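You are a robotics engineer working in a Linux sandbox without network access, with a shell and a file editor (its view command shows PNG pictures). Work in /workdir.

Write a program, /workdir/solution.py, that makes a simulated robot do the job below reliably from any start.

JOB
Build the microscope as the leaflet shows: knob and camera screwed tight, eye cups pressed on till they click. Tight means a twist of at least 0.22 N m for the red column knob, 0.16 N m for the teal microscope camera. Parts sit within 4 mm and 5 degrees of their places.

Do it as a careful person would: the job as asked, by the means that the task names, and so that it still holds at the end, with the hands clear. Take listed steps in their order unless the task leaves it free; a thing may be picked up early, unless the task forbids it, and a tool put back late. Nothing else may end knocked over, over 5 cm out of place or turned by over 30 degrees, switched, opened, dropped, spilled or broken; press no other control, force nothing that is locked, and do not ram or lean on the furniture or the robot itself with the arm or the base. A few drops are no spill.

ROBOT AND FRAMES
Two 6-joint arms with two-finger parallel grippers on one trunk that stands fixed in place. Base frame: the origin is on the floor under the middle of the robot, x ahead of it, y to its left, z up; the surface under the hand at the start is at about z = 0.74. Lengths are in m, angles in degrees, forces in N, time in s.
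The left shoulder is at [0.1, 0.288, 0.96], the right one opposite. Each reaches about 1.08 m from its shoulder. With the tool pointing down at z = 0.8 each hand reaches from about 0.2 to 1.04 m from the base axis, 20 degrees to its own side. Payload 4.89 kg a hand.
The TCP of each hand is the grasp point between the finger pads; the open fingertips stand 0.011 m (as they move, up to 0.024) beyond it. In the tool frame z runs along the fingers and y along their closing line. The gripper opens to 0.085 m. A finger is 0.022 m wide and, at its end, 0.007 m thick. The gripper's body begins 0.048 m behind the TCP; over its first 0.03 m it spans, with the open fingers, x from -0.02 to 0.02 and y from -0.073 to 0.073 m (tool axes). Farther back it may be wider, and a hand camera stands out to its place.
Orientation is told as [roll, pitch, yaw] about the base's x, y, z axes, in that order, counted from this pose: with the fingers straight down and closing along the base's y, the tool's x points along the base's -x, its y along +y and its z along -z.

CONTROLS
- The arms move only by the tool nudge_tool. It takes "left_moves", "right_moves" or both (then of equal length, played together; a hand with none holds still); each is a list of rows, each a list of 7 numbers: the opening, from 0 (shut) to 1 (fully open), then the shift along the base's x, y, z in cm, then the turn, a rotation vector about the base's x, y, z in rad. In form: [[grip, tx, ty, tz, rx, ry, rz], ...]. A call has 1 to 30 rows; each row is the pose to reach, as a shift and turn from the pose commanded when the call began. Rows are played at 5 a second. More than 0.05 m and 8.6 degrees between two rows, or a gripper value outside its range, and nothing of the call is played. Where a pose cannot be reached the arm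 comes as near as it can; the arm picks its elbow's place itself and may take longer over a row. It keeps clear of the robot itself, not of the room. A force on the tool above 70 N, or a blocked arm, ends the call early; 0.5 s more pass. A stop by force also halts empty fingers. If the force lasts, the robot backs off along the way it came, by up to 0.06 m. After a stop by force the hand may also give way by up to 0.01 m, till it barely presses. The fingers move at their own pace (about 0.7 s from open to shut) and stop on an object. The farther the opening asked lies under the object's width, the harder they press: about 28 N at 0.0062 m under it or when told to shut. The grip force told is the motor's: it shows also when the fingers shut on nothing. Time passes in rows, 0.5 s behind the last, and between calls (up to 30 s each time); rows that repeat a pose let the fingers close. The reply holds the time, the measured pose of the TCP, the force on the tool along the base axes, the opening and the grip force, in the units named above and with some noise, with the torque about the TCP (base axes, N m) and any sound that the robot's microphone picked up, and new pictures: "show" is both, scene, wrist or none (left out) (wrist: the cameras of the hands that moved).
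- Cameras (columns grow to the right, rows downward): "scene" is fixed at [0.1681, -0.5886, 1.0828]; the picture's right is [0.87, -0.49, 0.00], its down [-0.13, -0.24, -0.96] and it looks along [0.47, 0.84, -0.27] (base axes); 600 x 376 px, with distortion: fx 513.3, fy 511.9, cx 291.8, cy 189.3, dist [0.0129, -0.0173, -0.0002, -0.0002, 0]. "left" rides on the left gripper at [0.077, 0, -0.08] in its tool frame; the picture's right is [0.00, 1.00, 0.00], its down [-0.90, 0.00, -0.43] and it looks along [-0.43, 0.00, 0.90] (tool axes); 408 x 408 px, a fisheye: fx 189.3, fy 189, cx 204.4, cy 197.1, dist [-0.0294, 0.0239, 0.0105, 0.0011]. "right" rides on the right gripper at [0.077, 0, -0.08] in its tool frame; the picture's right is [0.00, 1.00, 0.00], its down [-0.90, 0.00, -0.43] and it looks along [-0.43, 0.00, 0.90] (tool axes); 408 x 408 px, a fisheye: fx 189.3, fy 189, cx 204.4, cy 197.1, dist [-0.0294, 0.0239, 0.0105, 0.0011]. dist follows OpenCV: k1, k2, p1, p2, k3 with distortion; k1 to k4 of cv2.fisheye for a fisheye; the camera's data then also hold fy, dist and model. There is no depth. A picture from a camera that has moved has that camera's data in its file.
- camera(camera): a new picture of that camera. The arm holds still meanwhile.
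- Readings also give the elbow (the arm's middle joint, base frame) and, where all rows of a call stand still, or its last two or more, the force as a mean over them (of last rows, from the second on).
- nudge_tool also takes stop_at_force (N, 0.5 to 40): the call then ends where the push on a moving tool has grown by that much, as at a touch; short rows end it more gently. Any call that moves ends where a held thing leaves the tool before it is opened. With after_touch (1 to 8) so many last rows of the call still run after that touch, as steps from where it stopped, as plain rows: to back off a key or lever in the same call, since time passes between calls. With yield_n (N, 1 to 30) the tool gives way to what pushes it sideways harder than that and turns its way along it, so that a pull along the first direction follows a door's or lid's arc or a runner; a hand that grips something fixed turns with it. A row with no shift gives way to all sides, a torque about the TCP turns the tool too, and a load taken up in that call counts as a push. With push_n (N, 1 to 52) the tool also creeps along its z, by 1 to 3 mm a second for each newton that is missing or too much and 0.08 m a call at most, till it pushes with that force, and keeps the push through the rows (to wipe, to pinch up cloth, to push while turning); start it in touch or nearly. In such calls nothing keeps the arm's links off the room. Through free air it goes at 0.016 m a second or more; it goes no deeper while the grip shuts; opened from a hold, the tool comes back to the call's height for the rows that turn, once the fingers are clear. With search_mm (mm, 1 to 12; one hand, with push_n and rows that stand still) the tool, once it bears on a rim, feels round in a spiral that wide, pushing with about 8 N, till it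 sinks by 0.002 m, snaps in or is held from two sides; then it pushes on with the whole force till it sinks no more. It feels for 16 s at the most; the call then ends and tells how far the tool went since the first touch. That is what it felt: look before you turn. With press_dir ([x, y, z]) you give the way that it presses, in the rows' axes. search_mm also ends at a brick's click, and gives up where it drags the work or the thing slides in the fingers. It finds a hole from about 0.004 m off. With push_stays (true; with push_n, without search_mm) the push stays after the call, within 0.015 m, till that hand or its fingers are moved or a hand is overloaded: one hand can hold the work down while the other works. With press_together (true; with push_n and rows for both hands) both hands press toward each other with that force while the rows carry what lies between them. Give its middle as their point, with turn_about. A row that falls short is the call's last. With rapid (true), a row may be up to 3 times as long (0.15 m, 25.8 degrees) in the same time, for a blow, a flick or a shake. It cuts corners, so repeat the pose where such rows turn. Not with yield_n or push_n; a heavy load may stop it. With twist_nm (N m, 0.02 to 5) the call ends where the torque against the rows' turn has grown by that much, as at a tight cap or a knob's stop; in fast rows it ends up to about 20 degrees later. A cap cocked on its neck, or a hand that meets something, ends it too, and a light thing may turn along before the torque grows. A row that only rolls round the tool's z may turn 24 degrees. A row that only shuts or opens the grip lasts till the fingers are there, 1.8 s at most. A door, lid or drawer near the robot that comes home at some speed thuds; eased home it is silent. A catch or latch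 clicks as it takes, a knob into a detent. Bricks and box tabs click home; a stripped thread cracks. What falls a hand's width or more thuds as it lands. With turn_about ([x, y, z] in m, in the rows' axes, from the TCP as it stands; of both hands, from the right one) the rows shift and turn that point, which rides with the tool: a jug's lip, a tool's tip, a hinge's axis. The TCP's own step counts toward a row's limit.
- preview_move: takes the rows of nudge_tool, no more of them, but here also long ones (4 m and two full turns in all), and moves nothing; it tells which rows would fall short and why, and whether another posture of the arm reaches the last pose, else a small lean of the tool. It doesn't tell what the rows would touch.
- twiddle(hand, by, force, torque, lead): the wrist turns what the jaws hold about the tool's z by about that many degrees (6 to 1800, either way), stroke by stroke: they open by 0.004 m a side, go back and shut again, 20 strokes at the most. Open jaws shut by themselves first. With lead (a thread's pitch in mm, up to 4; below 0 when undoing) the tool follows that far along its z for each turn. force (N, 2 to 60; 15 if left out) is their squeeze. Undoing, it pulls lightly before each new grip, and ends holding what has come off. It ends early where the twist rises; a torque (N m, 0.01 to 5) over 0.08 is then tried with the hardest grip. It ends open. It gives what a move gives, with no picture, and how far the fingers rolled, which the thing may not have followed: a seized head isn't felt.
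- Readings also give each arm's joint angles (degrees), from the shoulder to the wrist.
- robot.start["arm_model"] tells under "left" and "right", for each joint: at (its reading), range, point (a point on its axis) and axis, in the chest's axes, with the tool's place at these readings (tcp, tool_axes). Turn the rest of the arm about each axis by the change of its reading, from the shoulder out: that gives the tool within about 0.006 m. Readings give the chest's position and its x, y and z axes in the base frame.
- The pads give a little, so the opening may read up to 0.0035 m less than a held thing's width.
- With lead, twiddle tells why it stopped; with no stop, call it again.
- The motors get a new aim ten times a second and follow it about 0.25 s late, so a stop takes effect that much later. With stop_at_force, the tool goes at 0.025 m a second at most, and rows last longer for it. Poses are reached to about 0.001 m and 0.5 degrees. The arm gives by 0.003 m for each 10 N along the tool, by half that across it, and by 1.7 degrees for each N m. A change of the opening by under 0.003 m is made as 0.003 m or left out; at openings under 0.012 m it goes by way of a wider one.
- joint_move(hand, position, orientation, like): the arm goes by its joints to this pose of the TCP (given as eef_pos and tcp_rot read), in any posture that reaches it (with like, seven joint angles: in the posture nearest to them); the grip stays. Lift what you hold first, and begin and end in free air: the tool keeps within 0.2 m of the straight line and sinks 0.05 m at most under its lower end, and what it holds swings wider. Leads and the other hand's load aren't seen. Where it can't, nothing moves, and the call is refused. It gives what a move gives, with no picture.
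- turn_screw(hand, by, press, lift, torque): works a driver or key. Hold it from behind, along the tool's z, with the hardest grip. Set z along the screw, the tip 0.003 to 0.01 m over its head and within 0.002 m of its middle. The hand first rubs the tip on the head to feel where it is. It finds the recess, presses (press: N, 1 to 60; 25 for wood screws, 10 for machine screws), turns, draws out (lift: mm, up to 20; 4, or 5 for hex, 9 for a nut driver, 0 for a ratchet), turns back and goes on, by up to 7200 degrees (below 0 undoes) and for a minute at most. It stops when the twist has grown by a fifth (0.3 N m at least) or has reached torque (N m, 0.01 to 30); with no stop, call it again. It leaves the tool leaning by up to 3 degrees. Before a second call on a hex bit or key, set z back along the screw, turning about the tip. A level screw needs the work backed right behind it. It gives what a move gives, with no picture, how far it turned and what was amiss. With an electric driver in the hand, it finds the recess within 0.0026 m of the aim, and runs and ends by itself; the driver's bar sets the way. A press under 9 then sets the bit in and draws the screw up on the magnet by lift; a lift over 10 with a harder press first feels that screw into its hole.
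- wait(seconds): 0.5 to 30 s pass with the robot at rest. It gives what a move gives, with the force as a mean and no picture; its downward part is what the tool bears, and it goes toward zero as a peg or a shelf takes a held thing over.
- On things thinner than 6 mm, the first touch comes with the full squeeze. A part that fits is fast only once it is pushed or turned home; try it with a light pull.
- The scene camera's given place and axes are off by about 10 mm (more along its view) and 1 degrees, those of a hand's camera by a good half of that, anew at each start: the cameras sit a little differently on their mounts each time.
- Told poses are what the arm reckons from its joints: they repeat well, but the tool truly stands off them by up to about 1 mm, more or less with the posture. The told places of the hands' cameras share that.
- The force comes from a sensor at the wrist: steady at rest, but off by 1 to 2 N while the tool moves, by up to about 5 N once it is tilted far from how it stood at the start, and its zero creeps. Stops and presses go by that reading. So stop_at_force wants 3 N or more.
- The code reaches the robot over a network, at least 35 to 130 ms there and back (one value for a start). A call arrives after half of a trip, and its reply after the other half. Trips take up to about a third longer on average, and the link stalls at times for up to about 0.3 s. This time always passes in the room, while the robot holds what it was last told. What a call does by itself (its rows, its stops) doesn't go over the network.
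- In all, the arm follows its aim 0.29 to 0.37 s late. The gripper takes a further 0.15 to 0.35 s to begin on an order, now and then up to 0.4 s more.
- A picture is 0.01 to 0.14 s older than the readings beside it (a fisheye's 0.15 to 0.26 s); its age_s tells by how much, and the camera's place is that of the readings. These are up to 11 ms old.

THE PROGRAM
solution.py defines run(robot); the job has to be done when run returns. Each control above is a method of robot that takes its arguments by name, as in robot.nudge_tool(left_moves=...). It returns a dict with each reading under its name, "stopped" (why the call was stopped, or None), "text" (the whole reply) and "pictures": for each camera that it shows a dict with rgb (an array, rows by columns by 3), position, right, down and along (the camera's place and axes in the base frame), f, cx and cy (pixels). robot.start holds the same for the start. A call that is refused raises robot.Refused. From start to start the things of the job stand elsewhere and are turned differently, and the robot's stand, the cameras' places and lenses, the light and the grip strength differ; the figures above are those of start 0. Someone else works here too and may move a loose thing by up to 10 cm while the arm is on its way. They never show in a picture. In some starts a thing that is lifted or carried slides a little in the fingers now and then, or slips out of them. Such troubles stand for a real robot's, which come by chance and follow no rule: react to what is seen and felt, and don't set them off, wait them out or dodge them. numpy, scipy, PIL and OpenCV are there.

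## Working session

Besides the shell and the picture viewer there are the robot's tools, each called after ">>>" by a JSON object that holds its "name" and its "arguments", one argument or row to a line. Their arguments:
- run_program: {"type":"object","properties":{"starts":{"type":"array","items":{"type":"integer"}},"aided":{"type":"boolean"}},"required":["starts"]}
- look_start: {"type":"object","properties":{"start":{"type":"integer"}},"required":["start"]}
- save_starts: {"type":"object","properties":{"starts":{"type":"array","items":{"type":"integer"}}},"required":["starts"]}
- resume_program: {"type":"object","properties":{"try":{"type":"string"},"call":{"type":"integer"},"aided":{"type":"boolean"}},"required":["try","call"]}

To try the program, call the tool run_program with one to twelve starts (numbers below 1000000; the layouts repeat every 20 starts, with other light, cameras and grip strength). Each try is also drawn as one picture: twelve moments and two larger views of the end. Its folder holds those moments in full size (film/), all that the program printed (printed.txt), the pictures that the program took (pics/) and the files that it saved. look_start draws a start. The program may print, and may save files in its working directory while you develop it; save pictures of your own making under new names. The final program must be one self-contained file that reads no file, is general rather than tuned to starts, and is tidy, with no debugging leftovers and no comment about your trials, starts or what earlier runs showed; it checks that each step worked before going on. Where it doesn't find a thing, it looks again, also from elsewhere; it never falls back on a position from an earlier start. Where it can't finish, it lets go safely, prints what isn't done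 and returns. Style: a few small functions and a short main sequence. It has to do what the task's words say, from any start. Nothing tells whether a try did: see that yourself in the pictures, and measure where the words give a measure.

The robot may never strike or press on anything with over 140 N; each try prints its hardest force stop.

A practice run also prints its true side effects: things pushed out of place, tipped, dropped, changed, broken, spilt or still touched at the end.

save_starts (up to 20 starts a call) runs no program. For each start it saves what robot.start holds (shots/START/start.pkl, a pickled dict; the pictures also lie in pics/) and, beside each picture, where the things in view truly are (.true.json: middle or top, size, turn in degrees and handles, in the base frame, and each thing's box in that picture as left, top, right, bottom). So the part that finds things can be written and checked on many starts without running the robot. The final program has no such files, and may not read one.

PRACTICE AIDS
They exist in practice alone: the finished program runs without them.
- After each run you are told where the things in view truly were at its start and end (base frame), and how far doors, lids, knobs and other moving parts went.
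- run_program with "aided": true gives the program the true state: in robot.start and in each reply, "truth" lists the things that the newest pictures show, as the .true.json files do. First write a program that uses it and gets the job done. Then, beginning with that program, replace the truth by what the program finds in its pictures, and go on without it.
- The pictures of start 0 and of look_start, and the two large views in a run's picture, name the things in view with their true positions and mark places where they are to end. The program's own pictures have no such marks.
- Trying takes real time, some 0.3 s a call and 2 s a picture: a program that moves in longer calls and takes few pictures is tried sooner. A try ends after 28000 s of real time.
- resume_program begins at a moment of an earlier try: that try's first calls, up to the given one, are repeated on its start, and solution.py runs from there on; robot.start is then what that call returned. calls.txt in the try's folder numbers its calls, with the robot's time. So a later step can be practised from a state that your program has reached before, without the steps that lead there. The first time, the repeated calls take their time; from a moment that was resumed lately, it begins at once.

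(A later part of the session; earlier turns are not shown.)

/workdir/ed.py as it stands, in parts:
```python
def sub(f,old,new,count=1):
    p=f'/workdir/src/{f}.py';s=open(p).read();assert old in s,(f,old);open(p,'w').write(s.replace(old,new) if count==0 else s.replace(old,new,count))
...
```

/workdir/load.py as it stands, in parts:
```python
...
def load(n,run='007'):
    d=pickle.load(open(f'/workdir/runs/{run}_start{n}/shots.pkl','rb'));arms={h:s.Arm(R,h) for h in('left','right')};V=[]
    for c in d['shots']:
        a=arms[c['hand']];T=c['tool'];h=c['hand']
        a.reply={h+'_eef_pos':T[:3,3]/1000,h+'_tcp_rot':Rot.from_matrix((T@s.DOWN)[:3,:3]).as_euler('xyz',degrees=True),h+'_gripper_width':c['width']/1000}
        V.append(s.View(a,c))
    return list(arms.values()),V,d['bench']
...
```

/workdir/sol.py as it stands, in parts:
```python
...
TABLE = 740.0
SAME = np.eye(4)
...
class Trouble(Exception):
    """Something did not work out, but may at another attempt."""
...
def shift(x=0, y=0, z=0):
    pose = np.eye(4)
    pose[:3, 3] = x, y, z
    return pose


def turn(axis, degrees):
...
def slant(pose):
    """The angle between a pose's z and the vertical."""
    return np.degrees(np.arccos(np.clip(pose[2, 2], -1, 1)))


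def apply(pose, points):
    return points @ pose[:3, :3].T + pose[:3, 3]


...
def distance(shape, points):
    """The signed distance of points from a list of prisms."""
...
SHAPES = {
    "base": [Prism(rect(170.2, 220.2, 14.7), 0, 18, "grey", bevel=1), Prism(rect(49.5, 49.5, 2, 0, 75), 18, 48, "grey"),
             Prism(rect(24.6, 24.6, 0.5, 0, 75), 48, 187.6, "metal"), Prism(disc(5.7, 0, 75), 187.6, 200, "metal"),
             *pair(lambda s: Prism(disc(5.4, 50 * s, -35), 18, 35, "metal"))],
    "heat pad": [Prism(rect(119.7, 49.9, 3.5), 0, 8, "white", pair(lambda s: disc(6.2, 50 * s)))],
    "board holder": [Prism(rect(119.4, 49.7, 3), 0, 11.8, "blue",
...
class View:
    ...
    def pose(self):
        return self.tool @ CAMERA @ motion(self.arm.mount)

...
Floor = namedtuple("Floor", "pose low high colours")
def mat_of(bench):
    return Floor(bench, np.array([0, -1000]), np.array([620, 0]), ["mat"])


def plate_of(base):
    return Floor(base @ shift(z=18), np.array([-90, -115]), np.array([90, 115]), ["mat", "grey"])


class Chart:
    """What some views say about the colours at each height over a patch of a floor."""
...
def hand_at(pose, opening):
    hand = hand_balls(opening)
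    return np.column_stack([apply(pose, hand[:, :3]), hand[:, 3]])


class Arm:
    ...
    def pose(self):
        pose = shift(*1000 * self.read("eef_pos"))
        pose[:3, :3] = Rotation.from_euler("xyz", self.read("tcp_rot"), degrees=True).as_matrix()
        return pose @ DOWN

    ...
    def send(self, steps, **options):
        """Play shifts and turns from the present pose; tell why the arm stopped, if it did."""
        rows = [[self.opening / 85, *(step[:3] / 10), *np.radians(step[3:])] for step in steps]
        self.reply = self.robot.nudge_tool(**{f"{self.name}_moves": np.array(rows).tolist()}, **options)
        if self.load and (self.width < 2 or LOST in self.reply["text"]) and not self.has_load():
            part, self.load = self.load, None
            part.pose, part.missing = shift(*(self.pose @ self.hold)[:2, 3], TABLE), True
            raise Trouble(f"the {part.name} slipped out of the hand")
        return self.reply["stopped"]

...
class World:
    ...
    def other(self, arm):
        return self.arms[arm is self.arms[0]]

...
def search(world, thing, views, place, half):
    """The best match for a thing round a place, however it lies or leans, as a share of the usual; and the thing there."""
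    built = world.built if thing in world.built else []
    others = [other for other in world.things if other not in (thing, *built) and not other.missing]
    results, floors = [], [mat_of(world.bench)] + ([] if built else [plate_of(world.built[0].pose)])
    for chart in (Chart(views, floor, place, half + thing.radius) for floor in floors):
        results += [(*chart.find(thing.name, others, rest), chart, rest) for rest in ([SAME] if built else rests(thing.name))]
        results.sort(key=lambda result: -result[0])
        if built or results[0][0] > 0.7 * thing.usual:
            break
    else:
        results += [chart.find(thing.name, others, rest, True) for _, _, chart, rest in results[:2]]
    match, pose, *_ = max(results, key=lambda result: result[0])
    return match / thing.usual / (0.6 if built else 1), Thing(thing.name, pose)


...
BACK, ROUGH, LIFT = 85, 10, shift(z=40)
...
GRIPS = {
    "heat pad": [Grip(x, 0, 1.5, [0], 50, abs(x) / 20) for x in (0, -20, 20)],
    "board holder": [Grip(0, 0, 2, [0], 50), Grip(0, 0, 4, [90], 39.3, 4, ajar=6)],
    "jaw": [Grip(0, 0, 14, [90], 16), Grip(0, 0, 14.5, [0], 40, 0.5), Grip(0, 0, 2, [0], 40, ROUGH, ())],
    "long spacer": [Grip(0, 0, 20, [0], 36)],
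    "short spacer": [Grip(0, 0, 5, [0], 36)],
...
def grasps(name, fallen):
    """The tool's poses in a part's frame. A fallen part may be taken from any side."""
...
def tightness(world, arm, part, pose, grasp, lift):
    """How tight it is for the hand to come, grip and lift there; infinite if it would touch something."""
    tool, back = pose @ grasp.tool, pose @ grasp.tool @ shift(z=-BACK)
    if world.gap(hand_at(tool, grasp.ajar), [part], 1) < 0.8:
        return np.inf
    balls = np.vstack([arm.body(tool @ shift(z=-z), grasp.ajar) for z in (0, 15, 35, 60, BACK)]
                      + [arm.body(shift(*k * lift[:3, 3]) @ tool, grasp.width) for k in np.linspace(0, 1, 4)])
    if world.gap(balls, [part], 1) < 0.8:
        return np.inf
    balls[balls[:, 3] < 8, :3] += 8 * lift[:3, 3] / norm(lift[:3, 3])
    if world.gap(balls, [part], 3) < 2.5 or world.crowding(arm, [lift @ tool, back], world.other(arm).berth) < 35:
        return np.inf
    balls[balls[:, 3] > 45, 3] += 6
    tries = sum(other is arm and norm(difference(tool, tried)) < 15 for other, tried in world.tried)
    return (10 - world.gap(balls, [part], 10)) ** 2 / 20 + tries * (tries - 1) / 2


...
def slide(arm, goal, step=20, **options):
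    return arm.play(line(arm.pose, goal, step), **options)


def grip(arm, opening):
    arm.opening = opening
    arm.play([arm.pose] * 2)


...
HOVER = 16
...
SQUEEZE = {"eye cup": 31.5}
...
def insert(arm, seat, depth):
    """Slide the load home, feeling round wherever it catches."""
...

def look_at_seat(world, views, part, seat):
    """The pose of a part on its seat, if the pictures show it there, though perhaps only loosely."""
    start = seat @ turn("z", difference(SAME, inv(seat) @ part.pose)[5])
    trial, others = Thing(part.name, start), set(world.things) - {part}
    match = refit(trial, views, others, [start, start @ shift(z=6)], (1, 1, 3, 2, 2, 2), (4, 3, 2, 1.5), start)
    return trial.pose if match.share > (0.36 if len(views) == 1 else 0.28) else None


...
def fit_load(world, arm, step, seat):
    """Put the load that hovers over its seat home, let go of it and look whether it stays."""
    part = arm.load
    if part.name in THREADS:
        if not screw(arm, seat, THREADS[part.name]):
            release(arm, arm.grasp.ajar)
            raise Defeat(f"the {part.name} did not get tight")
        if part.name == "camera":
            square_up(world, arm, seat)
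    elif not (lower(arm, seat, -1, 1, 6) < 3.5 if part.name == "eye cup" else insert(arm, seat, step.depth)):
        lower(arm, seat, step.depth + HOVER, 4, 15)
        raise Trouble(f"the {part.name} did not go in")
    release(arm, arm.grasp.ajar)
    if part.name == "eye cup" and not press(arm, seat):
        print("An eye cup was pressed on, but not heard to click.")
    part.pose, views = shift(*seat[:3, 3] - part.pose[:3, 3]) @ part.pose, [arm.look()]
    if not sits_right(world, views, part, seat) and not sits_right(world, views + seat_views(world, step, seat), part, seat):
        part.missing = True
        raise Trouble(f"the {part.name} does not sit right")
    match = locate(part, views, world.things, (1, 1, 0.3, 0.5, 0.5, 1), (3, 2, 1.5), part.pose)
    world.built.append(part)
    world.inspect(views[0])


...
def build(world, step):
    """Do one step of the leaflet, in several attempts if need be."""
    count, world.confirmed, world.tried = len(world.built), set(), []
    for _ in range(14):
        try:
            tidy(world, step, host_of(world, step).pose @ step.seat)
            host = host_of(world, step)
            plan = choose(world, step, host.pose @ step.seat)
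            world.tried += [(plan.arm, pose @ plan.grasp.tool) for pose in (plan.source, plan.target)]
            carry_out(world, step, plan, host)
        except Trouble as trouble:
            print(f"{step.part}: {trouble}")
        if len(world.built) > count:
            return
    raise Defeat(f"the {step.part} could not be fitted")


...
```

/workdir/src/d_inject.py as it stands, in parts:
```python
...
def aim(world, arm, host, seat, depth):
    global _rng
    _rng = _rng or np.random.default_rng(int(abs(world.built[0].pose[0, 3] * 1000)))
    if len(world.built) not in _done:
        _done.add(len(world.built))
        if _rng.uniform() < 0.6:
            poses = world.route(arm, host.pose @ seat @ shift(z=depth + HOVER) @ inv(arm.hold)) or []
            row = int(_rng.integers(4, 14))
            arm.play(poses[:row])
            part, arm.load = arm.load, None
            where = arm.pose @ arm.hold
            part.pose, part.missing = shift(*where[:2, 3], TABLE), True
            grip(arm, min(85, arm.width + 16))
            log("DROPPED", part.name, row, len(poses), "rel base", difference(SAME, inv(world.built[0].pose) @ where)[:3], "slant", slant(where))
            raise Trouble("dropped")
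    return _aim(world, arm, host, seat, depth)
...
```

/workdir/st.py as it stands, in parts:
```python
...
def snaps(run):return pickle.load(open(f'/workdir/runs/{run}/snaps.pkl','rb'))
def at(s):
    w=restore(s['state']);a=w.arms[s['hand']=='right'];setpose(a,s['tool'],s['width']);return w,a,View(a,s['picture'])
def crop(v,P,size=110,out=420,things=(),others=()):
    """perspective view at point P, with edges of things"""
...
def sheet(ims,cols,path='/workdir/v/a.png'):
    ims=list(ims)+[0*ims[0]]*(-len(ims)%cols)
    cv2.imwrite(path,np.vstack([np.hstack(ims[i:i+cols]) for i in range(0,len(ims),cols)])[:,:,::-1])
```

View /workdir/v/a.png

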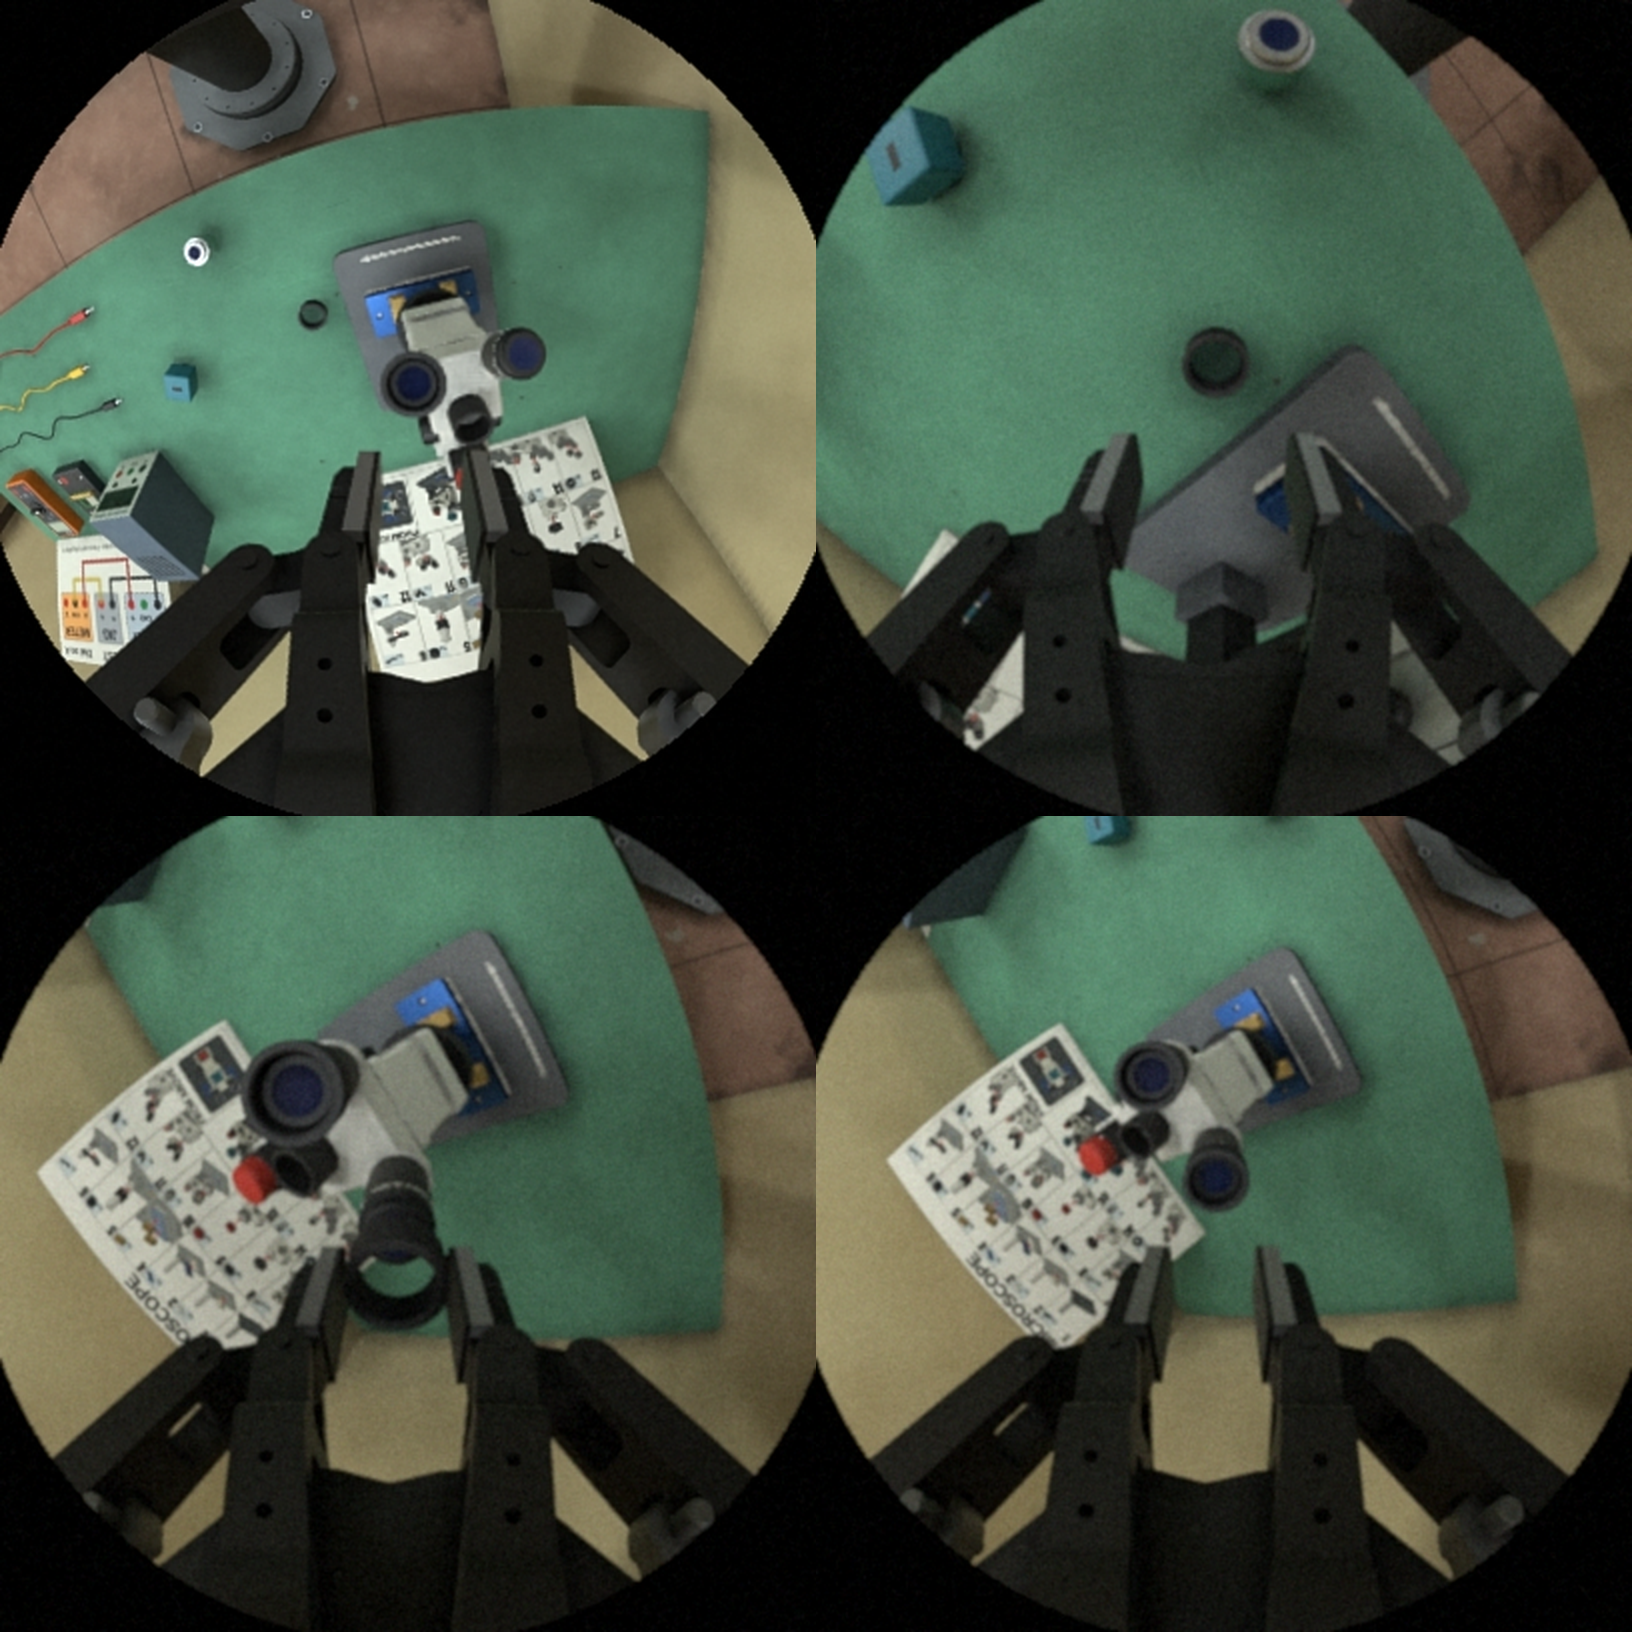

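View /workdir/runs/023_start309/film.png

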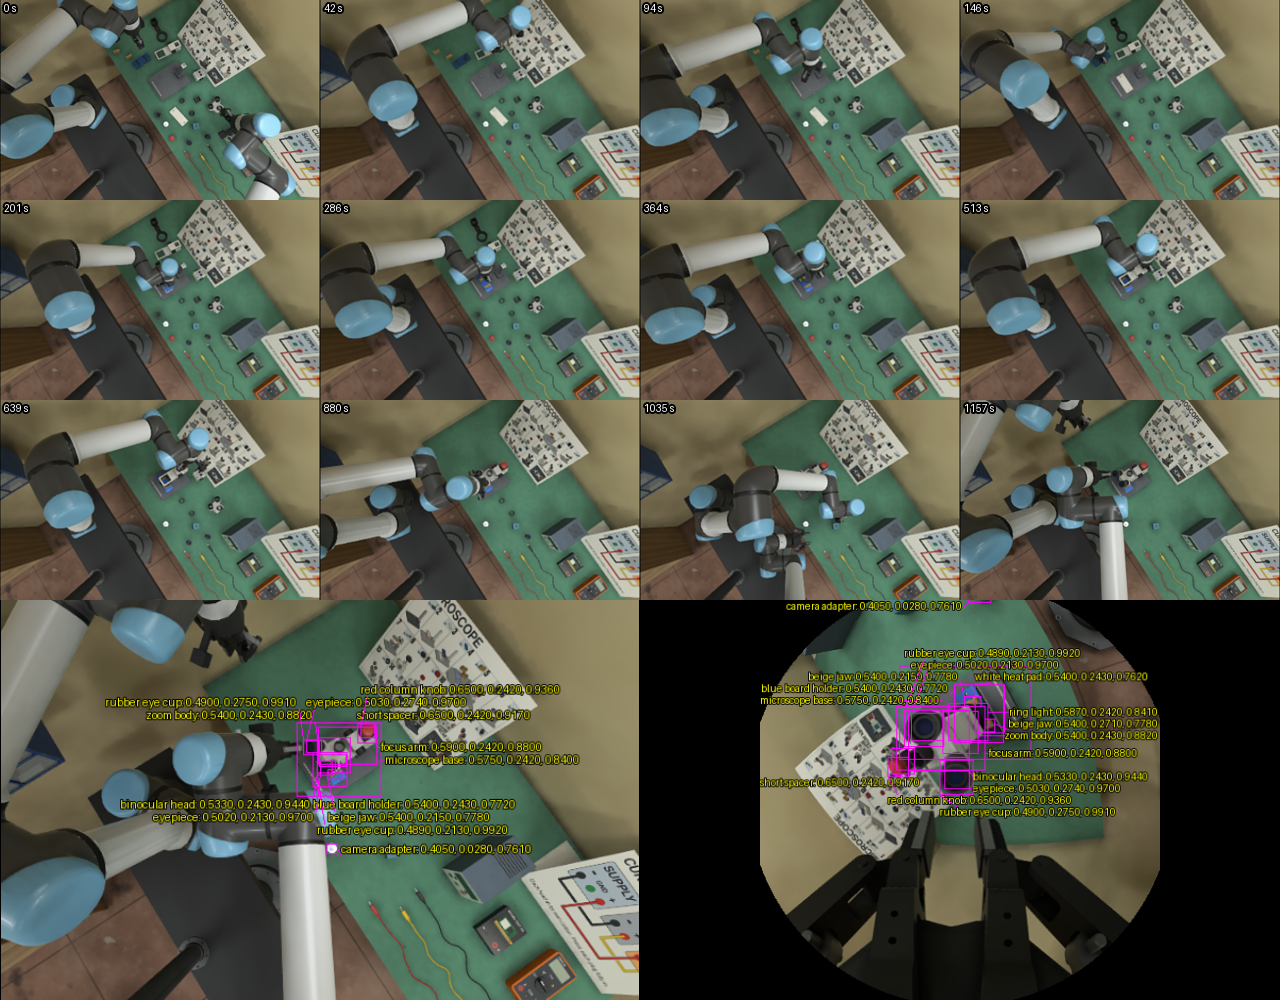

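```bash
cd /workdir; export OMP_NUM_THREADS=1; grep "found eye cup\|DROPPED\|again" runs/022_start309/log.txt | cut -c1-200; python - <<'E'
import pickle, numpy as np
for n in (428,437,465):
    s=pickle.load(open(f'runs/022_start309/state_{n}.pkl','rb'))
    print(n,[(nm,p[:3,3].round(1)) for nm,p in s['things'] if nm=='eye cup'])
E
grep -l "NO SNAP" runs/*/log.txt; cat src/d_exp.py | head -40
```

```text
  26   54.5 found eye cup 0.37 [577.94 -6.84 740.00 0.00 0.00 0.00]
  26   54.5 found eye cup 0.37 [570.65 93.10 740.00 0.00 0.00 0.01]
  57  150.2 DROPPED board holder 9 19 rel base [-118.29 -47.11 135.70] slant 0.41
  66  169.9 again board holder 0.68 [0.26 0.12 0.11 0.08 0.07 0.07 0.47 0.15] [530.24 356.37 751.75] 11.43 [1.52 -4.64 11.75 -5.02 14.64 149.31]
 167  398.1 DROPPED focus arm 4 13 rel base [-167.89 101.85 180.80] slant 0.00
 176  417.2 again focus arm 0.59 [0.63 0.27 0.12 0.11 0.10] [684.53 415.35 740.00] 0.00 [7.13 3.51 0.00 -0.00 -0.00 -98.58]
 199  470.4 DROPPED short spacer 6 10 rel base [115.42 87.41 202.40] slant 0.20
 208  489.3 again short spacer 0.51 [0.56 0.24 0.19] [661.65 127.48 740.00] 0.00 [-0.26 0.39 0.00 0.00 0.00 -6.86]
 231  542.6 DROPPED knob 6 15 rel base [245.77 -94.17 156.10] slant 0.22
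 240  561.4 again knob 0.76 [0.78 0.22] [479.09 -2.00 740.00] 0.00 [-0.10 -0.36 0.00 0.00 0.00 0.00]
 318  738.0 DROPPED zoom body 6 13 rel base [60.48 132.26 230.50] slant 0.00
 327  758.7 again zoom body 0.53 [0.49 0.25 0.20 0.16 0.14 0.12 0.11 0.10] [721.07 206.26 757.00] 68.02 [14.25 24.01 17.00 -21.17 66.55 42.02]
 391  908.9 DROPPED eyepiece 9 24 rel base [342.00 14.80 321.10] slant 4.72
 400  928.1 again eyepiece 0.40 [0.47 0.29 0.16] [596.44 -104.20 754.74] 90.32 [6.88 -5.82 14.74 11.35 91.47 -34.45]
 437 1042.3 DROPPED eye cup 13 17 rel base [86.33 -52.61 334.82] slant 22.16
 447 1067.4 again eye cup 0.40 [0.43 0.15] [527.79 117.15 740.00] 0.00 [5.93 -40.50 0.00 0.00 0.00 0.00]
 499 1186.0 DROPPED adapter 13 14 rel base [-0.20 -17.14 254.10] slant 0.41
428 [('eye cup', array([577.7,  -7.2, 740. ])), ('eye cup', array([570.4,  92.6, 740. ]))]
437 [('eye cup', array([521.9, 157.6, 740. ])), ('eye cup', array([570.4,  92.6, 740. ]))]
465 [('eye cup', array([527.8, 117.1, 740. ])), ('eye cup', array([493.2, 211.4, 986.8]))]
runs/018_start200/log.txt
runs/022_start309/log.txt
runs/023_start309/log.txt
def body(robot, world):
    arm = world.builder
    step = STEPS[13]
    host = [t for t in world.built if t.name == "eyepiece"][0]
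    keep = GRIPS["eye cup"]
    out = lambda tilts: [Grip(0, 0, 4, [0], 33.8, 0, tilts)]
    for tag, grips, opening in (("out", out([0]), 32.5), ("out", out([0]), 30.5), ("out30", out([30, -30]), 31.5),
                                ("wall", keep[:1], 6.5), ("wall", keep[:1], 5), ("wall30", keep[1:], 6)):
        GRIPS["eye cup"] = [g._replace(cost=0) for g in grips]; SQUEEZE["eye cup"] = opening
        checkpoint(world, f"==== {tag} {opening}")
        try:
            tidy(world)
            plan = cheapest(*(make_plan(world, part, host.pose @ step.seat, step.depth + HOVER, False) for part in world.named(step.part)))
            log("plan", plan.cost, plan.ferry)
            if not plan.arm or plan.ferry: continue
            take(world, plan)
            snap(world, world.look(arm), "lifted")
            seat = aim(world, arm, host, inv(host.pose) @ plan.target, step.depth)
            lower(arm, seat, -1, 1, 6)
            snap(world, world.look(arm), "lowered")
            lower(arm, seat, step.depth + HOVER, 4, 15)
            tidy(world)
        except Trouble as t:
            log("TROUBLE", t)
    GRIPS["eye cup"] = keep; SQUEEZE["eye cup"] = 0
    for step in STEPS[13:]:
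        build(world, step)
    checkpoint(world, "end")
def run(robot):
    dev_run(robot, body, RESUME)
```

```bash
cd /workdir; awk '/==== eye cup/{f=1} /==== adapter/{f=0} f' runs/018_start200/log.txt | cut -c1-220; ls runs/022_start309/pics | tail -60 | tr '\n' ' '; cat st.py | head -60
```

```text
 293  709.5 CHECKPOINT ==== eye cup
 293  709.5 plan 0.04 left eye cup [0.00 0.00 27.36 0.00 0.00 0.00] 33.80  0.00 30.22
 295  714.8 rival 90.65 94.68 [-0.00 0.06 0.00 0.00 0.00 14.99]
 295  714.8 before grasp 0.74 [0.43 -0.01 0.00 0.00 0.00 0.00]
 298  721.4 gripped None 32.00 [1.00] [0.00 0.70 0.70 -0.14 0.00 -0.01] [-0.51 -0.13 -0.24 -0.17 0.15 0.41]
 301  726.6 hold 0.56 76.06 [-1.00 0.23] loose 0.74 100.59 [-3.19 0.28 3.49 -0.13 -1.54 -0.00] 32.00 SLID
 301  726.6 stack 0.56 [-1.39 -0.25 0.82 -0.26 -0.07 -0.46]
 301  726.6 host 0.52 [-1.23 -0.11 0.82 -0.26 -0.07 -0.46]
 304  732.7 lower -1 at [-0.00 -0.38 -0.26 -0.13 0.03 -0.04] [0.20 0.80 0.20 -0.03 -0.16 -0.02] 
 305  734.2 HEARD heard: thud [-10.55 343.74 217.57 -28.29 5.60 -6.28]
 309  742.9 press 20 [0.59 -0.04 -13.52] [-0.10 -0.40 -1.20 0.04 -0.13 0.01]
 311  747.5 press 28 [-0.27 0.14 -13.88] [-0.40 -0.30 -1.30 0.03 -0.16 0.00]
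 313  752.0 press 35 [0.57 0.05 -14.10] [-0.10 -0.30 -1.30 0.02 -0.11 0.00]
 315  755.0 NO SNAP
 316  755.0 on seat 1 0.34 [-0.11 -0.15 6.02 0.02 -0.12 -0.00]
 325  774.7 on seat 5 0.20 [-0.49 -0.30 7.15 0.34 -0.51 0.00]
 325  774.7 TROUBLE the eye cup does not sit right
 325  774.7 CHECKPOINT ==== eye cup
 334  797.0 on seat 4 0.17 [0.25 -0.35 -3.57 0.42 0.48 -0.00]
 343  820.5 again eye cup [0.38 0.15] [514.93 161.37 740.00] 0.00 [-79.39 -49.76 -247.71 -4.08 29.97 14.78]
 352  843.5 again eye cup [0.41 0.14] [514.87 161.40 740.00] 0.00 [-79.46 -49.73 -247.71 -4.09 29.97 14.79]
 352  843.5 plan 0.04 left eye cup [0.00 0.00 27.36 0.00 0.00 0.00] 33.80  0.00 30.22
 354  852.5 rival 96.76 94.69 [0.00 0.07 -0.00 0.00 -0.00 14.99]
 354  852.5 before grasp 0.78 [0.23 0.02 0.00 -0.00 -0.00 0.00]
 357  859.3 gripped None 32.00 [1.20] [-0.60 0.50 1.30 -0.09 -0.08 0.00] [0.20 0.42 -0.24 -0.00 0.00 -0.39]
 360  864.5 hold 0.53 73.20 [-0.86 -0.03] loose 0.74 103.29 [-3.04 -0.23 3.98 -0.03 -2.14 0.00] 32.00 SLID
 360  864.5 stack 0.53 [-0.69 -0.26 0.43 0.10 0.03 0.17]
 360  864.5 host 0.50 [-0.67 -0.13 0.43 0.10 0.03 0.17]
 363  870.8 lower -1 at [-0.22 -0.59 -0.15 0.05 0.25 -0.08] [-2.00 0.60 0.50 -0.03 -0.18 -0.03] 
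 364  872.4 HEARD heard: thud [-10.82 346.68 220.21 -27.33 5.96 -5.01]
 368  881.2 press 20 [0.03 0.31 -13.84] [-0.10 -0.30 -1.10 0.02 -0.11 0.01]
 370  885.7 press 28 [-0.25 -0.17 -13.72] [-0.20 0.00 -1.40 -0.02 -0.15 -0.01]
 372  890.3 press 35 [0.35 -0.22 -13.36] [-0.10 -0.30 -1.30 0.03 -0.13 0.00]
 374  893.2 NO SNAP
 375  893.2 on seat 1 0.30 [0.30 0.20 5.99 -0.29 0.82 0.00]
 384  913.0 on seat 5 0.20 [-0.77 -0.17 6.44 0.07 -0.35 -0.00]
 384  913.0 TROUBLE the eye cup does not sit right
 384  913.0 CHECKPOINT ==== eye cup
 393  935.2 on seat 4 0.21 [-0.33 -0.79 -3.97 0.48 0.34 -0.00]
 402  958.9 again eye cup [0.29 0.17] [501.25 70.20 740.00] 0.00 [-92.28 -140.91 -247.74 -4.34 29.76 14.57]
 411  981.3 again eye cup [0.31 0.13] [501.44 70.00 740.00] 0.00 [-92.08 -141.11 -247.74 -4.34 29.76 14.58]
 411  981.3 plan 0.05 left eye cup [0.00 0.00 27.36 0.00 0.00 0.00] 33.80  0.00 30.22
 413  989.8 rival 88.36 88.32 [-0.01 -0.03 0.00 -0.00 0.00 29.99]
 413  989.8 before grasp 0.72 [0.40 0.06 0.00 -0.00 0.00 0.00]
 416  996.6 gripped None 32.00 [1.20] [-0.30 1.10 1.80 -0.14 -0.08 0.00] [-0.46 0.16 -0.54 0.03 0.45 -0.39]
 419 1002.0 hold 0.52 70.82 [-0.28 -0.32] loose 0.65 88.71 [-3.21 0.06 4.10 -0.12 -2.01 -0.00] 32.00 
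 419 1002.0 stack 0.51 [0.44 -0.30 -0.20 0.01 0.00 0.02]
 419 1002.0 host 0.32 [0.36 -0.36 -0.20 0.01 0.00 0.02]
 422 1008.3 lower -1 at [0.36 -0.25 -0.38 -0.07 -0.18 -0.02] [-1.00 0.00 -0.20 -0.01 -0.22 0.00] 
 427 1018.2 press 20 [0.76 -0.40 -2.97] [-2.80 2.10 3.20 0.12 -0.13 0.04]
 429 1020.0 on seat 1 0.58 [0.34 -1.12 -0.34 0.73 0.55 0.00]
 429 1020.0 released 0.54 [0.49 -1.18 0.00 0.06 0.04 0.00]
 429 1020.0 CHECKPOINT ==== eye cup
 429 1020.0 plan 0.04 left eye cup [0.00 0.00 27.36 0.00 0.00 0.00] 33.80  0.00 30.28
 431 1025.8 rival 92.76 94.66 [0.00 -0.01 0.00 0.00 0.00 45.00]
 431 1025.8 before grasp 0.74 [0.39 0.49 0.00 0.00 0.00 0.00]
 434 1032.7 gripped None 32.00 [1.50] [0.10 1.00 0.80 -0.15 -0.04 0.01] [0.46 0.12 -0.34 -0.00 -0.14 0.20]
 437 1040.1 hold 0.63 91.64 [-0.25 -0.41] loose 0.66 96.00 [-0.84 -0.32 1.01 0.16 -1.50 0.00] 33.20 
 437 1040.1 stack 0.50 [0.21 0.41 -0.12 -0.01 0.00 -0.02]
 437 1040.1 host 0.29 [0.10 0.52 -0.12 -0.01 0.00 -0.02]
 440 1046.7 lower -1 at [-0.14 -0.42 0.10 -0.19 -0.12 -0.26] [-1.80 -0.80 0.90 0.06 -0.23 0.04] 
 445 1056.7 press 20 [1.08 0.60 -2.53] [-2.20 0.60 0.80 0.01 -0.24 0.00]
 447 1058.4 on seat 1 0.66 [0.25 -0.35 0.21 -0.05 0.05 0.00]
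 447 1058.4 released 0.66 [0.36 -0.39 0.01 -0.00 0.01 -0.00]
443_left.json 443_left.png 447_left.json 447_left.png 450_right.json 450_right.png 457_right.json 457_right.png 462_right.json 462_right.png 464_left.json 464_left.png 470_left.json 470_left.png 476_left.json 476_left.png 478_left.json 478_left.png 489_left.json 489_left.png 491_left.json 491_left.png 493_left.json 493_left.png 496_left.json 496_left.png 498_left.json 498_left.png 504_left.json 504_left.png 515_left.json 515_left.png 518_right.json 518_right.png 524_right.json 524_right.png 541_right.json 541_right.png 544_left.json 544_left.png 552_left.json 552_left.png 554_left.json 554_left.png 556_left.json 556_left.png 559_left.json 559_left.png 562_left.json 562_left.png 569_left.json 569_left.png 571_left.json 571_left.png 577_left.json 577_left.png 624_left.json 624_left.png 629_left.json 629_left.png """helpers: world from a snap or a state file"""
import pickle,numpy as np,sys
import sol as S
from sol import *
from scipy.spatial.transform import Rotation as Rot
np.set_printoptions(precision=2,suppress=True,linewidth=170)
class R: start={}
def setpose(a,T,width=85):
    h=a.name;a.reply=dict(a.reply);a.reply.update({h+'_eef_pos':T[:3,3]/1000,h+'_tcp_rot':Rot.from_matrix((T@DOWN)[:3,:3]).as_euler('xyz',degrees=True),h+'_gripper_width':width/1000})
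def restore(s):
    w=World.__new__(World);w.confirmed=set();w.tried=[];w.robot,w.arms,w.views,w.bench=R,[Arm(R,'left'),Arm(R,'right')],[],s['bench']
    w.room=[Thing(n,p,[Prism(*q) for q in sh]) for n,p,sh in s['room']]
    w.things=[Thing(n,p) for n,p in s['things']];w.built,w.builder=[w.things[i] for i in s['built']],w.arms[s['builder']]
    for t,u in zip(w.things,s.get('usual',())):t.usual=u
    for a,t in zip(w.arms,s['arms']):
        a.mount,a.opening,load,a.hold=t[0],*t[-3:];a.load=None if load is None else w.things[load]
        a.berth=max([a.pose_of([z*a.side,270,440,0,0,0]) for z in range(30,-70,-10)],key=lambda p:min(25,w.gap(a.body(p,85))));setpose(a,a.berth)
    for a in w.arms: a.berth = max([a.pose_of([z * a.side, 270, 440, 0, 0, 0]) for z in range(30, -70, -10)], key=lambda p: min(25, w.gap(a.body(p, 85))))
    return w
def snaps(run):return pickle.load(open(f'/workdir/runs/{run}/snaps.pkl','rb'))
def at(s):
    w=restore(s['state']);a=w.arms[s['hand']=='right'];setpose(a,s['tool'],s['width']);return w,a,View(a,s['picture'])
def crop(v,P,size=110,out=420,things=(),others=()):
    """perspective view at point P, with edges of things"""
    T=v.pose;z=P-T[:3,3];d=norm(z);z=z/d;x=np.cross(T[:3,1],z);x/=norm(x);y=np.cross(z,x)
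    u=(np.arange(out)-out/2+.5)*size/out;G=P+u[None,:,None]*x+u[:,None,None]*y
    im=sample(v.rgb,v.project(G),cv2.INTER_CUBIC);im=(255*(im/255.)**.7).astype(np.uint8)
    for t in things:
        pts,_=edges(t.shape,apply(inv(t.pose),T[:3,3]),1.5);W=apply(t.pose,pts);seen=np.ones(len(W),bool)
        for o in {t,*others}:seen&=~hidden(o,T[:3,3],W,-.4)
        Q=W[seen]-T[:3,3];Q=np.c_[Q@x,Q@y]/(Q@z)[:,None]*d*out/size+out/2-.5
        for q in Q:cv2.circle(im,(int(round(q[0])),int(round(q[1]))),0,(255,255,0),1)
    return im
def sheet(ims,cols,path='/workdir/v/a.png'):
    ims=list(ims)+[0*ims[0]]*(-len(ims)%cols)
    cv2.imwrite(path,np.vstack([np.hstack(ims[i:i+cols]) for i in range(0,len(ims),cols)])[:,:,::-1])
```

```bash
cd /workdir; export OMP_NUM_THREADS=1; python - <<'E'
from st import *
ims=[]
for s in snaps('022_start309'):
    if s['n'] in (430,449,455,465,468,474,490) and s['tag'] in('pre','hover','post'):
        w,a,v=at(s)
        cups=[t for t in w.things if t.name=='eye cup']
        c=min(cups,key=lambda t:norm(t.pose[:3,3]-a.pose[:3,3]))
        print(s['n'],s['tag'],c.pose[:3,3])
        ims.append(crop(v,apply(c.pose,np.array([0,0,7.])),60,400))
sheet(ims,4)
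E
```

```text
430 pre [577.38  -6.9  740.  ]
449 pre [570.36  93.09 740.  ]
455 hover [ 483.05  213.13 1006.22]
465 post [493.29 212.64 986.86]
468 pre [527.18 117.55 740.  ]
474 hover [ 481.73  273.35 1005.79]
490 post [492.45 274.64 986.54]
```

View /workdir/v/a.png

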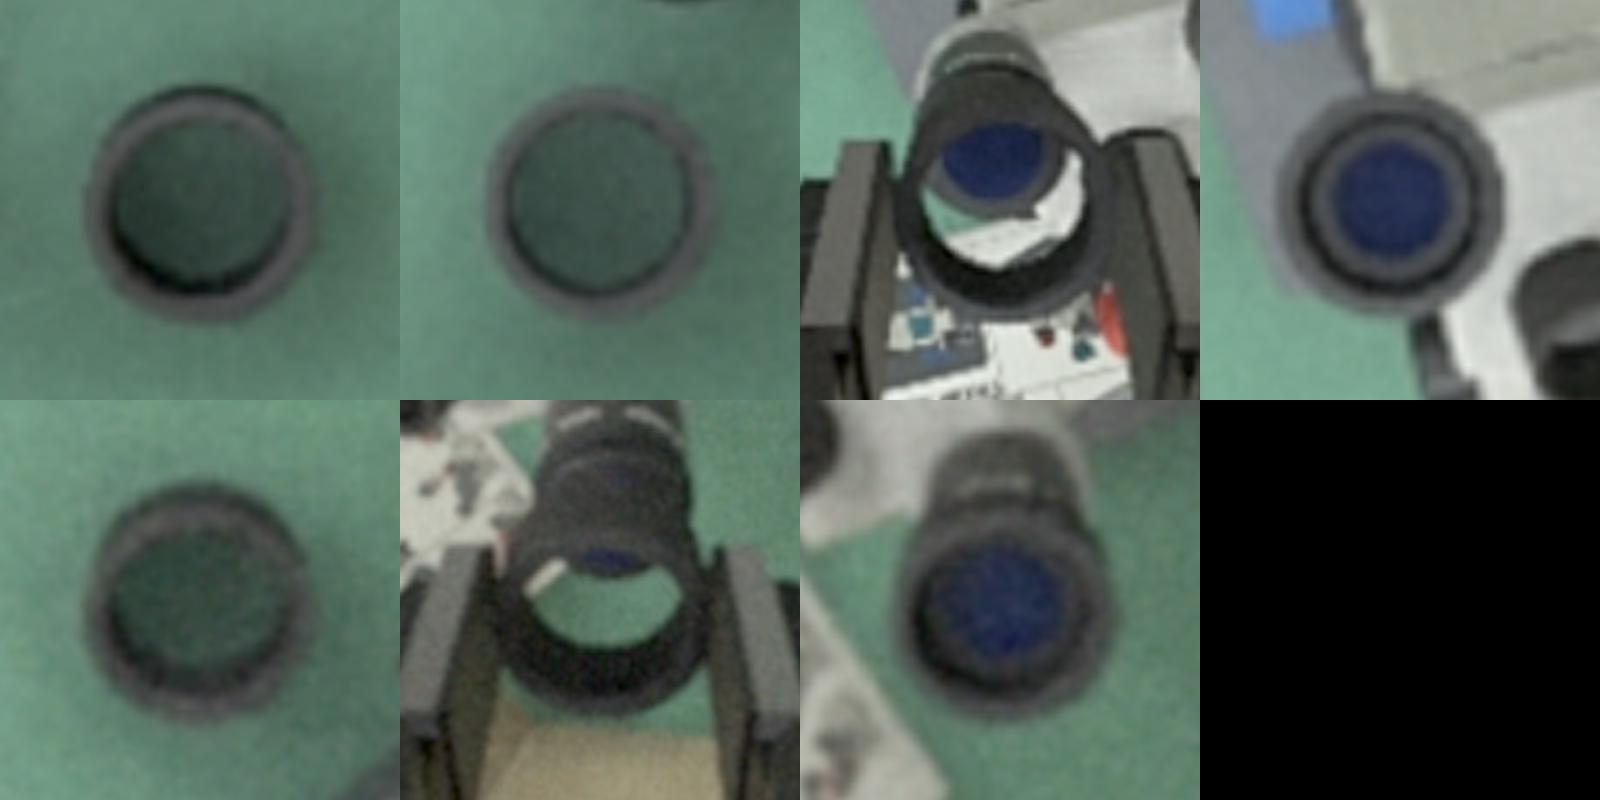

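```bash
cd /workdir; export OMP_NUM_THREADS=1; cp -r src /tmp/src_023; cat ed.py; python - <<'E'
from ed import *
sub('src/m3_arm.py','''            part.pose, part.missing = shift(*(self.pose @ self.hold)[:2, 3], TABLE), True
''','''            part.pose, part.missing = self.pose @ self.hold, True
            part.pose[2, 3] = TABLE
''')
sub('src/d_inject.py','''            part.pose, part.missing = shift(*where[:2, 3], TABLE), True
''','''            part.pose, part.missing = where.copy(), True
            part.pose[2, 3] = TABLE
''')
sub('src/m2c_find.py','''def plate_of(base):
    return Floor(base @ shift(z=18), np.array([-90, -115]), np.array([90, 115]), ["mat", "grey"])
''','''def tops_of(thing):
    """The level faces of a thing that are big enough to bear a part."""
    tops = [prism for prism in thing.shape if prism.at is SAME and min(prism.outline[2:4]) > 24 and slant(thing.pose) < 3]
    return [Floor(thing.pose @ shift(*top.outline[:2], top.top), -np.add(top.outline[2:4], 5), np.add(top.outline[2:4], 5),
                  ["mat", top.colour]) for top in tops]
''')
sub('src/m4_world.py','''    results, floors = [], [mat_of(world.bench)] + ([] if built else [plate_of(world.built[0].pose)])
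    for chart in (Chart(views, floor, place, half + thing.radius) for floor in floors):
''','''    near = [other for other in others if norm((other.pose[:3, 3] - place)[:2]) < half + other.radius]
    results, floors = [], sorted(itertools.chain(*map(tops_of, near)), key=lambda floor: floor.pose[2, 3])
    for chart in (Chart(views, floor, place, half + thing.radius) for floor in [mat_of(world.bench)] + floors):
''')
sub('src/m5_plan.py','tries * (tries - 1) / 2','2 * tries * (tries - 1)')
sub('src/m6_task.py','''            world.tried += [(plan.arm, pose @ plan.grasp.tool) for pose in (plan.source, plan.target)]
''','''            world.tried += [(plan.arm, pose @ plan.grasp.tool @ turn("z", angle))
                            for pose in (plan.source, plan.target) for angle in (0, 180)]
''')
sub('src/m6_task.py','''def look_at_seat(''','''def take_off(arm, cup, seat):
    """Take an eye cup off again to turn it over: its ends look alike, but only one of them snaps on."""
    over = shift(z=cup.shape[0].top) @ turn("x", 180)
    grip(arm, arm.grasp.ajar)
    slide(arm, arm.pose @ shift(z=BACK), stop_at_force=6)
    grip(arm, SQUEEZE[cup.name])
    arm.load, arm.hold, arm.source = cup, arm.hold @ over, arm.source @ over
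    slide(arm, shift(*2 * HOVER * seat[:3, 2]) @ arm.pose, 4)


def look_at_seat(''')
sub('src/m6_task.py','''        print("An eye cup was pressed on, but not heard to click.")
''','''        take_off(arm, part, seat)
        raise Trouble("the eye cup did not click")
''')
E
cat src/m1_geo.py | sed -n 1,119p; python - <<'E'
import os,sys
os.chdir('/workdir'); os.system('python mk.py 17')
sys.path.insert(0,'.')
from sol import *
for name in GRIPS:
  for fallen in (False,True):
    G=grasps(name,fallen)
    out=[]
    for g in G:
        h=hand_at(g.tool,g.width+6); c=(distance(SHAPES[name],h[:,:3])-h[:,3]).min()
        if c<=1.5: out.append((g.width,g.tilt,round(c,1)))
    print(name,fallen,len(G),len(out),out[:8])
E
```

```text
def sub(f,old,new,count=1):
    p=f'/workdir/src/{f}.py';s=open(p).read();assert old in s,(f,old);open(p,'w').write(s.replace(old,new) if count==0 else s.replace(old,new,count))
def between(f,a,b,new):
    p=f'/workdir/src/{f}.py';s=open(p).read();i=s.index(a);j=s.index(b,i+1) if b else len(s);open(p,'w').write(s[:i]+new+s[j:])
"""Build the microscope of the leaflet. Lengths are in mm, angles in degrees, poses are 4 x 4 matrices."""
import contextlib
import functools
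import itertools
from collections import namedtuple

import cv2
import numpy as np
from numpy.linalg import inv, norm
from scipy.optimize import least_squares
from scipy.spatial import ConvexHull
from scipy.spatial.transform import Rotation

TABLE = 740.0
SAME = np.eye(4)
DOWN = np.diag([-1.0, 1, -1, 1])


class Trouble(Exception):
    """Something did not work out, but may at another attempt."""


class Defeat(Exception):
    """The job cannot be finished."""


# ---------------------------------------------------------------- poses and solids

def shift(x=0, y=0, z=0):
    pose = np.eye(4)
    pose[:3, 3] = x, y, z
    return pose


def turn(axis, degrees):
    i, j = {"x": (1, 2), "y": (2, 0), "z": (0, 1)}[axis]
    pose = np.eye(4)
    pose[i, i] = pose[j, j] = np.cos(np.radians(degrees))
    pose[j, i] = np.sin(np.radians(degrees))
    pose[i, j] = -pose[j, i]
    return pose


def motion(six):
    """The pose of a shift and a rotation vector."""
    pose = shift(*six[:3])
    pose[:3, :3] = Rotation.from_rotvec(six[3:], degrees=True).as_matrix()
    return pose


def difference(start, end):
    """The shift and the rotation vector from one pose to another, in the base's axes."""
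    rotation = Rotation.from_matrix(end[:3, :3] @ start[:3, :3].T)
    return np.r_[end[:3, 3] - start[:3, 3], rotation.as_rotvec(degrees=True)]


def slant(pose):
    """The angle between a pose's z and the vertical."""
    return np.degrees(np.arccos(np.clip(pose[2, 2], -1, 1)))


def apply(pose, points):
    return points @ pose[:3, :3].T + pose[:3, 3]


def rect(width, depth, radius=0.0, x=0.0, y=0.0):
    return x, y, width / 2, depth / 2, radius


def disc(diameter, x=0.0, y=0.0):
    return rect(diameter, diameter, diameter / 2, x, y)


Prism = namedtuple("Prism", "outline bottom top colour holes at bevel", defaults=((), SAME, 0.0))


def outline_distance(outline, points):
    x, y, a, b, r = outline
    u, v = np.abs(points[..., 0] - x) - a + r, np.abs(points[..., 1] - y) - b + r
    return np.hypot(np.maximum(u, 0), np.maximum(v, 0)) + np.minimum(np.maximum(u, v), 0) - r


def distance(shape, points):
    """The signed distance of points from a list of prisms."""
    nearest = np.inf
    for prism in shape:
        local = apply(inv(prism.at), points)
        side = outline_distance(prism.outline, local)
        for hole in prism.holes:
            side = np.maximum(side, -outline_distance(hole, local))
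        end = np.maximum(prism.bottom - local[..., 2], local[..., 2] - prism.top)
        outside = np.hypot(np.maximum(side, 0), np.maximum(end, 0))
        nearest = np.minimum(nearest, outside + np.minimum(np.maximum(side, end), 0))
    return nearest


def rim(outline, step):
    """Points round an outline, and their outward normals."""
    x, y, a, b, r = outline
    points, normals = [], []
    for normal in np.array([[1.0, 0], [0, 1], [-1, 0], [0, -1]]):
        tangent = np.array([-normal[1], normal[0]])
        half = abs(tangent @ [a, b]) - r
        along = spread(-half, half, step)
        points.append(normal * [a, b] + np.outer(along, tangent))
        normals.append(np.tile(normal, (len(along), 1)))
        arc = spread(0, r * np.pi / 2, step) / max(r, 1e-9)
        normals.append(np.outer(np.cos(arc), normal) + np.outer(np.sin(arc), tangent))
        points.append((normal + tangent) * [a - r, b - r] + r * normals[-1])
    return np.vstack(points) + [x, y], np.vstack(normals)


def spread(low, high, step):
    count = int((high - low) / step + 0.5)
    return low + (np.arange(count) + 0.5) / max(count, 1) * (high - low)


def at_height(points, z):
    return np.c_[points, np.full(len(points), z)]
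heat pad False 33 0 []
heat pad True 155 2 [(50, -75, np.float64(0.2)), (50, 75, np.float64(0.2))]
board holder False 19 0 []
board holder True 60 0 []
jaw False 22 0 []
jaw True 166 0 []
long spacer False 11 0 []
long spacer True 59 0 []
short spacer False 11 0 []
short spacer True 59 0 []
ring light False 101 6 [(28.2, 50, np.float64(-0.9)), (28.2, -50, np.float64(-0.9)), (28.2, 40, np.float64(0.6)), (28.2, -40, np.float64(0.6)), (28.2, 20, np.float64(1.2)), (28.2, -20, np.float64(1.2))]
ring light True 349 8 [(28.2, 50, np.float64(-0.9)), (28.2, -50, np.float64(-0.9)), (28.2, -120, np.float64(0.5)), (28.2, 120, np.float64(0.5)), (28.2, 40, np.float64(0.6)), (28.2, -40, np.float64(0.6)), (28.2, 20, np.float64(1.2)), (28.2, -20, np.float64(1.2))]
focus arm False 60 0 []
focus arm True 198 10 [(72.6, -135, np.float64(0.6)), (72.6, -120, np.float64(0.9)), (72.6, -105, np.float64(0.6)), (72.6, 105, np.float64(0.6)), (72.6, 120, np.float64(0.9)), (72.6, 135, np.float64(0.6)), (73.8, -60, np.float64(0.9)), (73.8, -60, np.float64(0.9))]
knob False 11 0 []
knob True 59 0 []
zoom body False 22 0 []
zoom body True 118 0 []
head False 130 6 [(56, 20, np.float64(1.4)), (56, -20, np.float64(1.4)), (30, 40, np.float64(1.0)), (30, 40, np.float64(1.0)), (30, -40, np.float64(1.0)), (30, -40, np.float64(1.0))]
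head True 352 34 [(56, 20, np.float64(1.4)), (56, -20, np.float64(1.4)), (56, -120, np.float64(0.8)), (56, 120, np.float64(0.8)), (30, 40, np.float64(1.0)), (30, 40, np.float64(1.0)), (30, -40, np.float64(1.0)), (30, -40, np.float64(1.0))]
eyepiece False 11 0 []
eyepiece True 59 0 []
eye cup False 11 0 []
eye cup True 59 0 []
adapter False 11 0 []
adapter True 59 0 []
camera False 11 0 []
camera True 59 0 []Traceback (most recent call last):
  File "<stdin>", line 2, in <module>
  File "/workdir/ed.py", line 2, in sub
    p=f'/workdir/src/{f}.py';s=open(p).read();assert old in s,(f,old);open(p,'w').write(s.replace(old,new) if count==0 else s.replace(old,new,count))
                               ~~~~^^^
FileNotFoundError: [Errno 2] No such file or directory: '/workdir/src/src/m3_arm.py.py'
```

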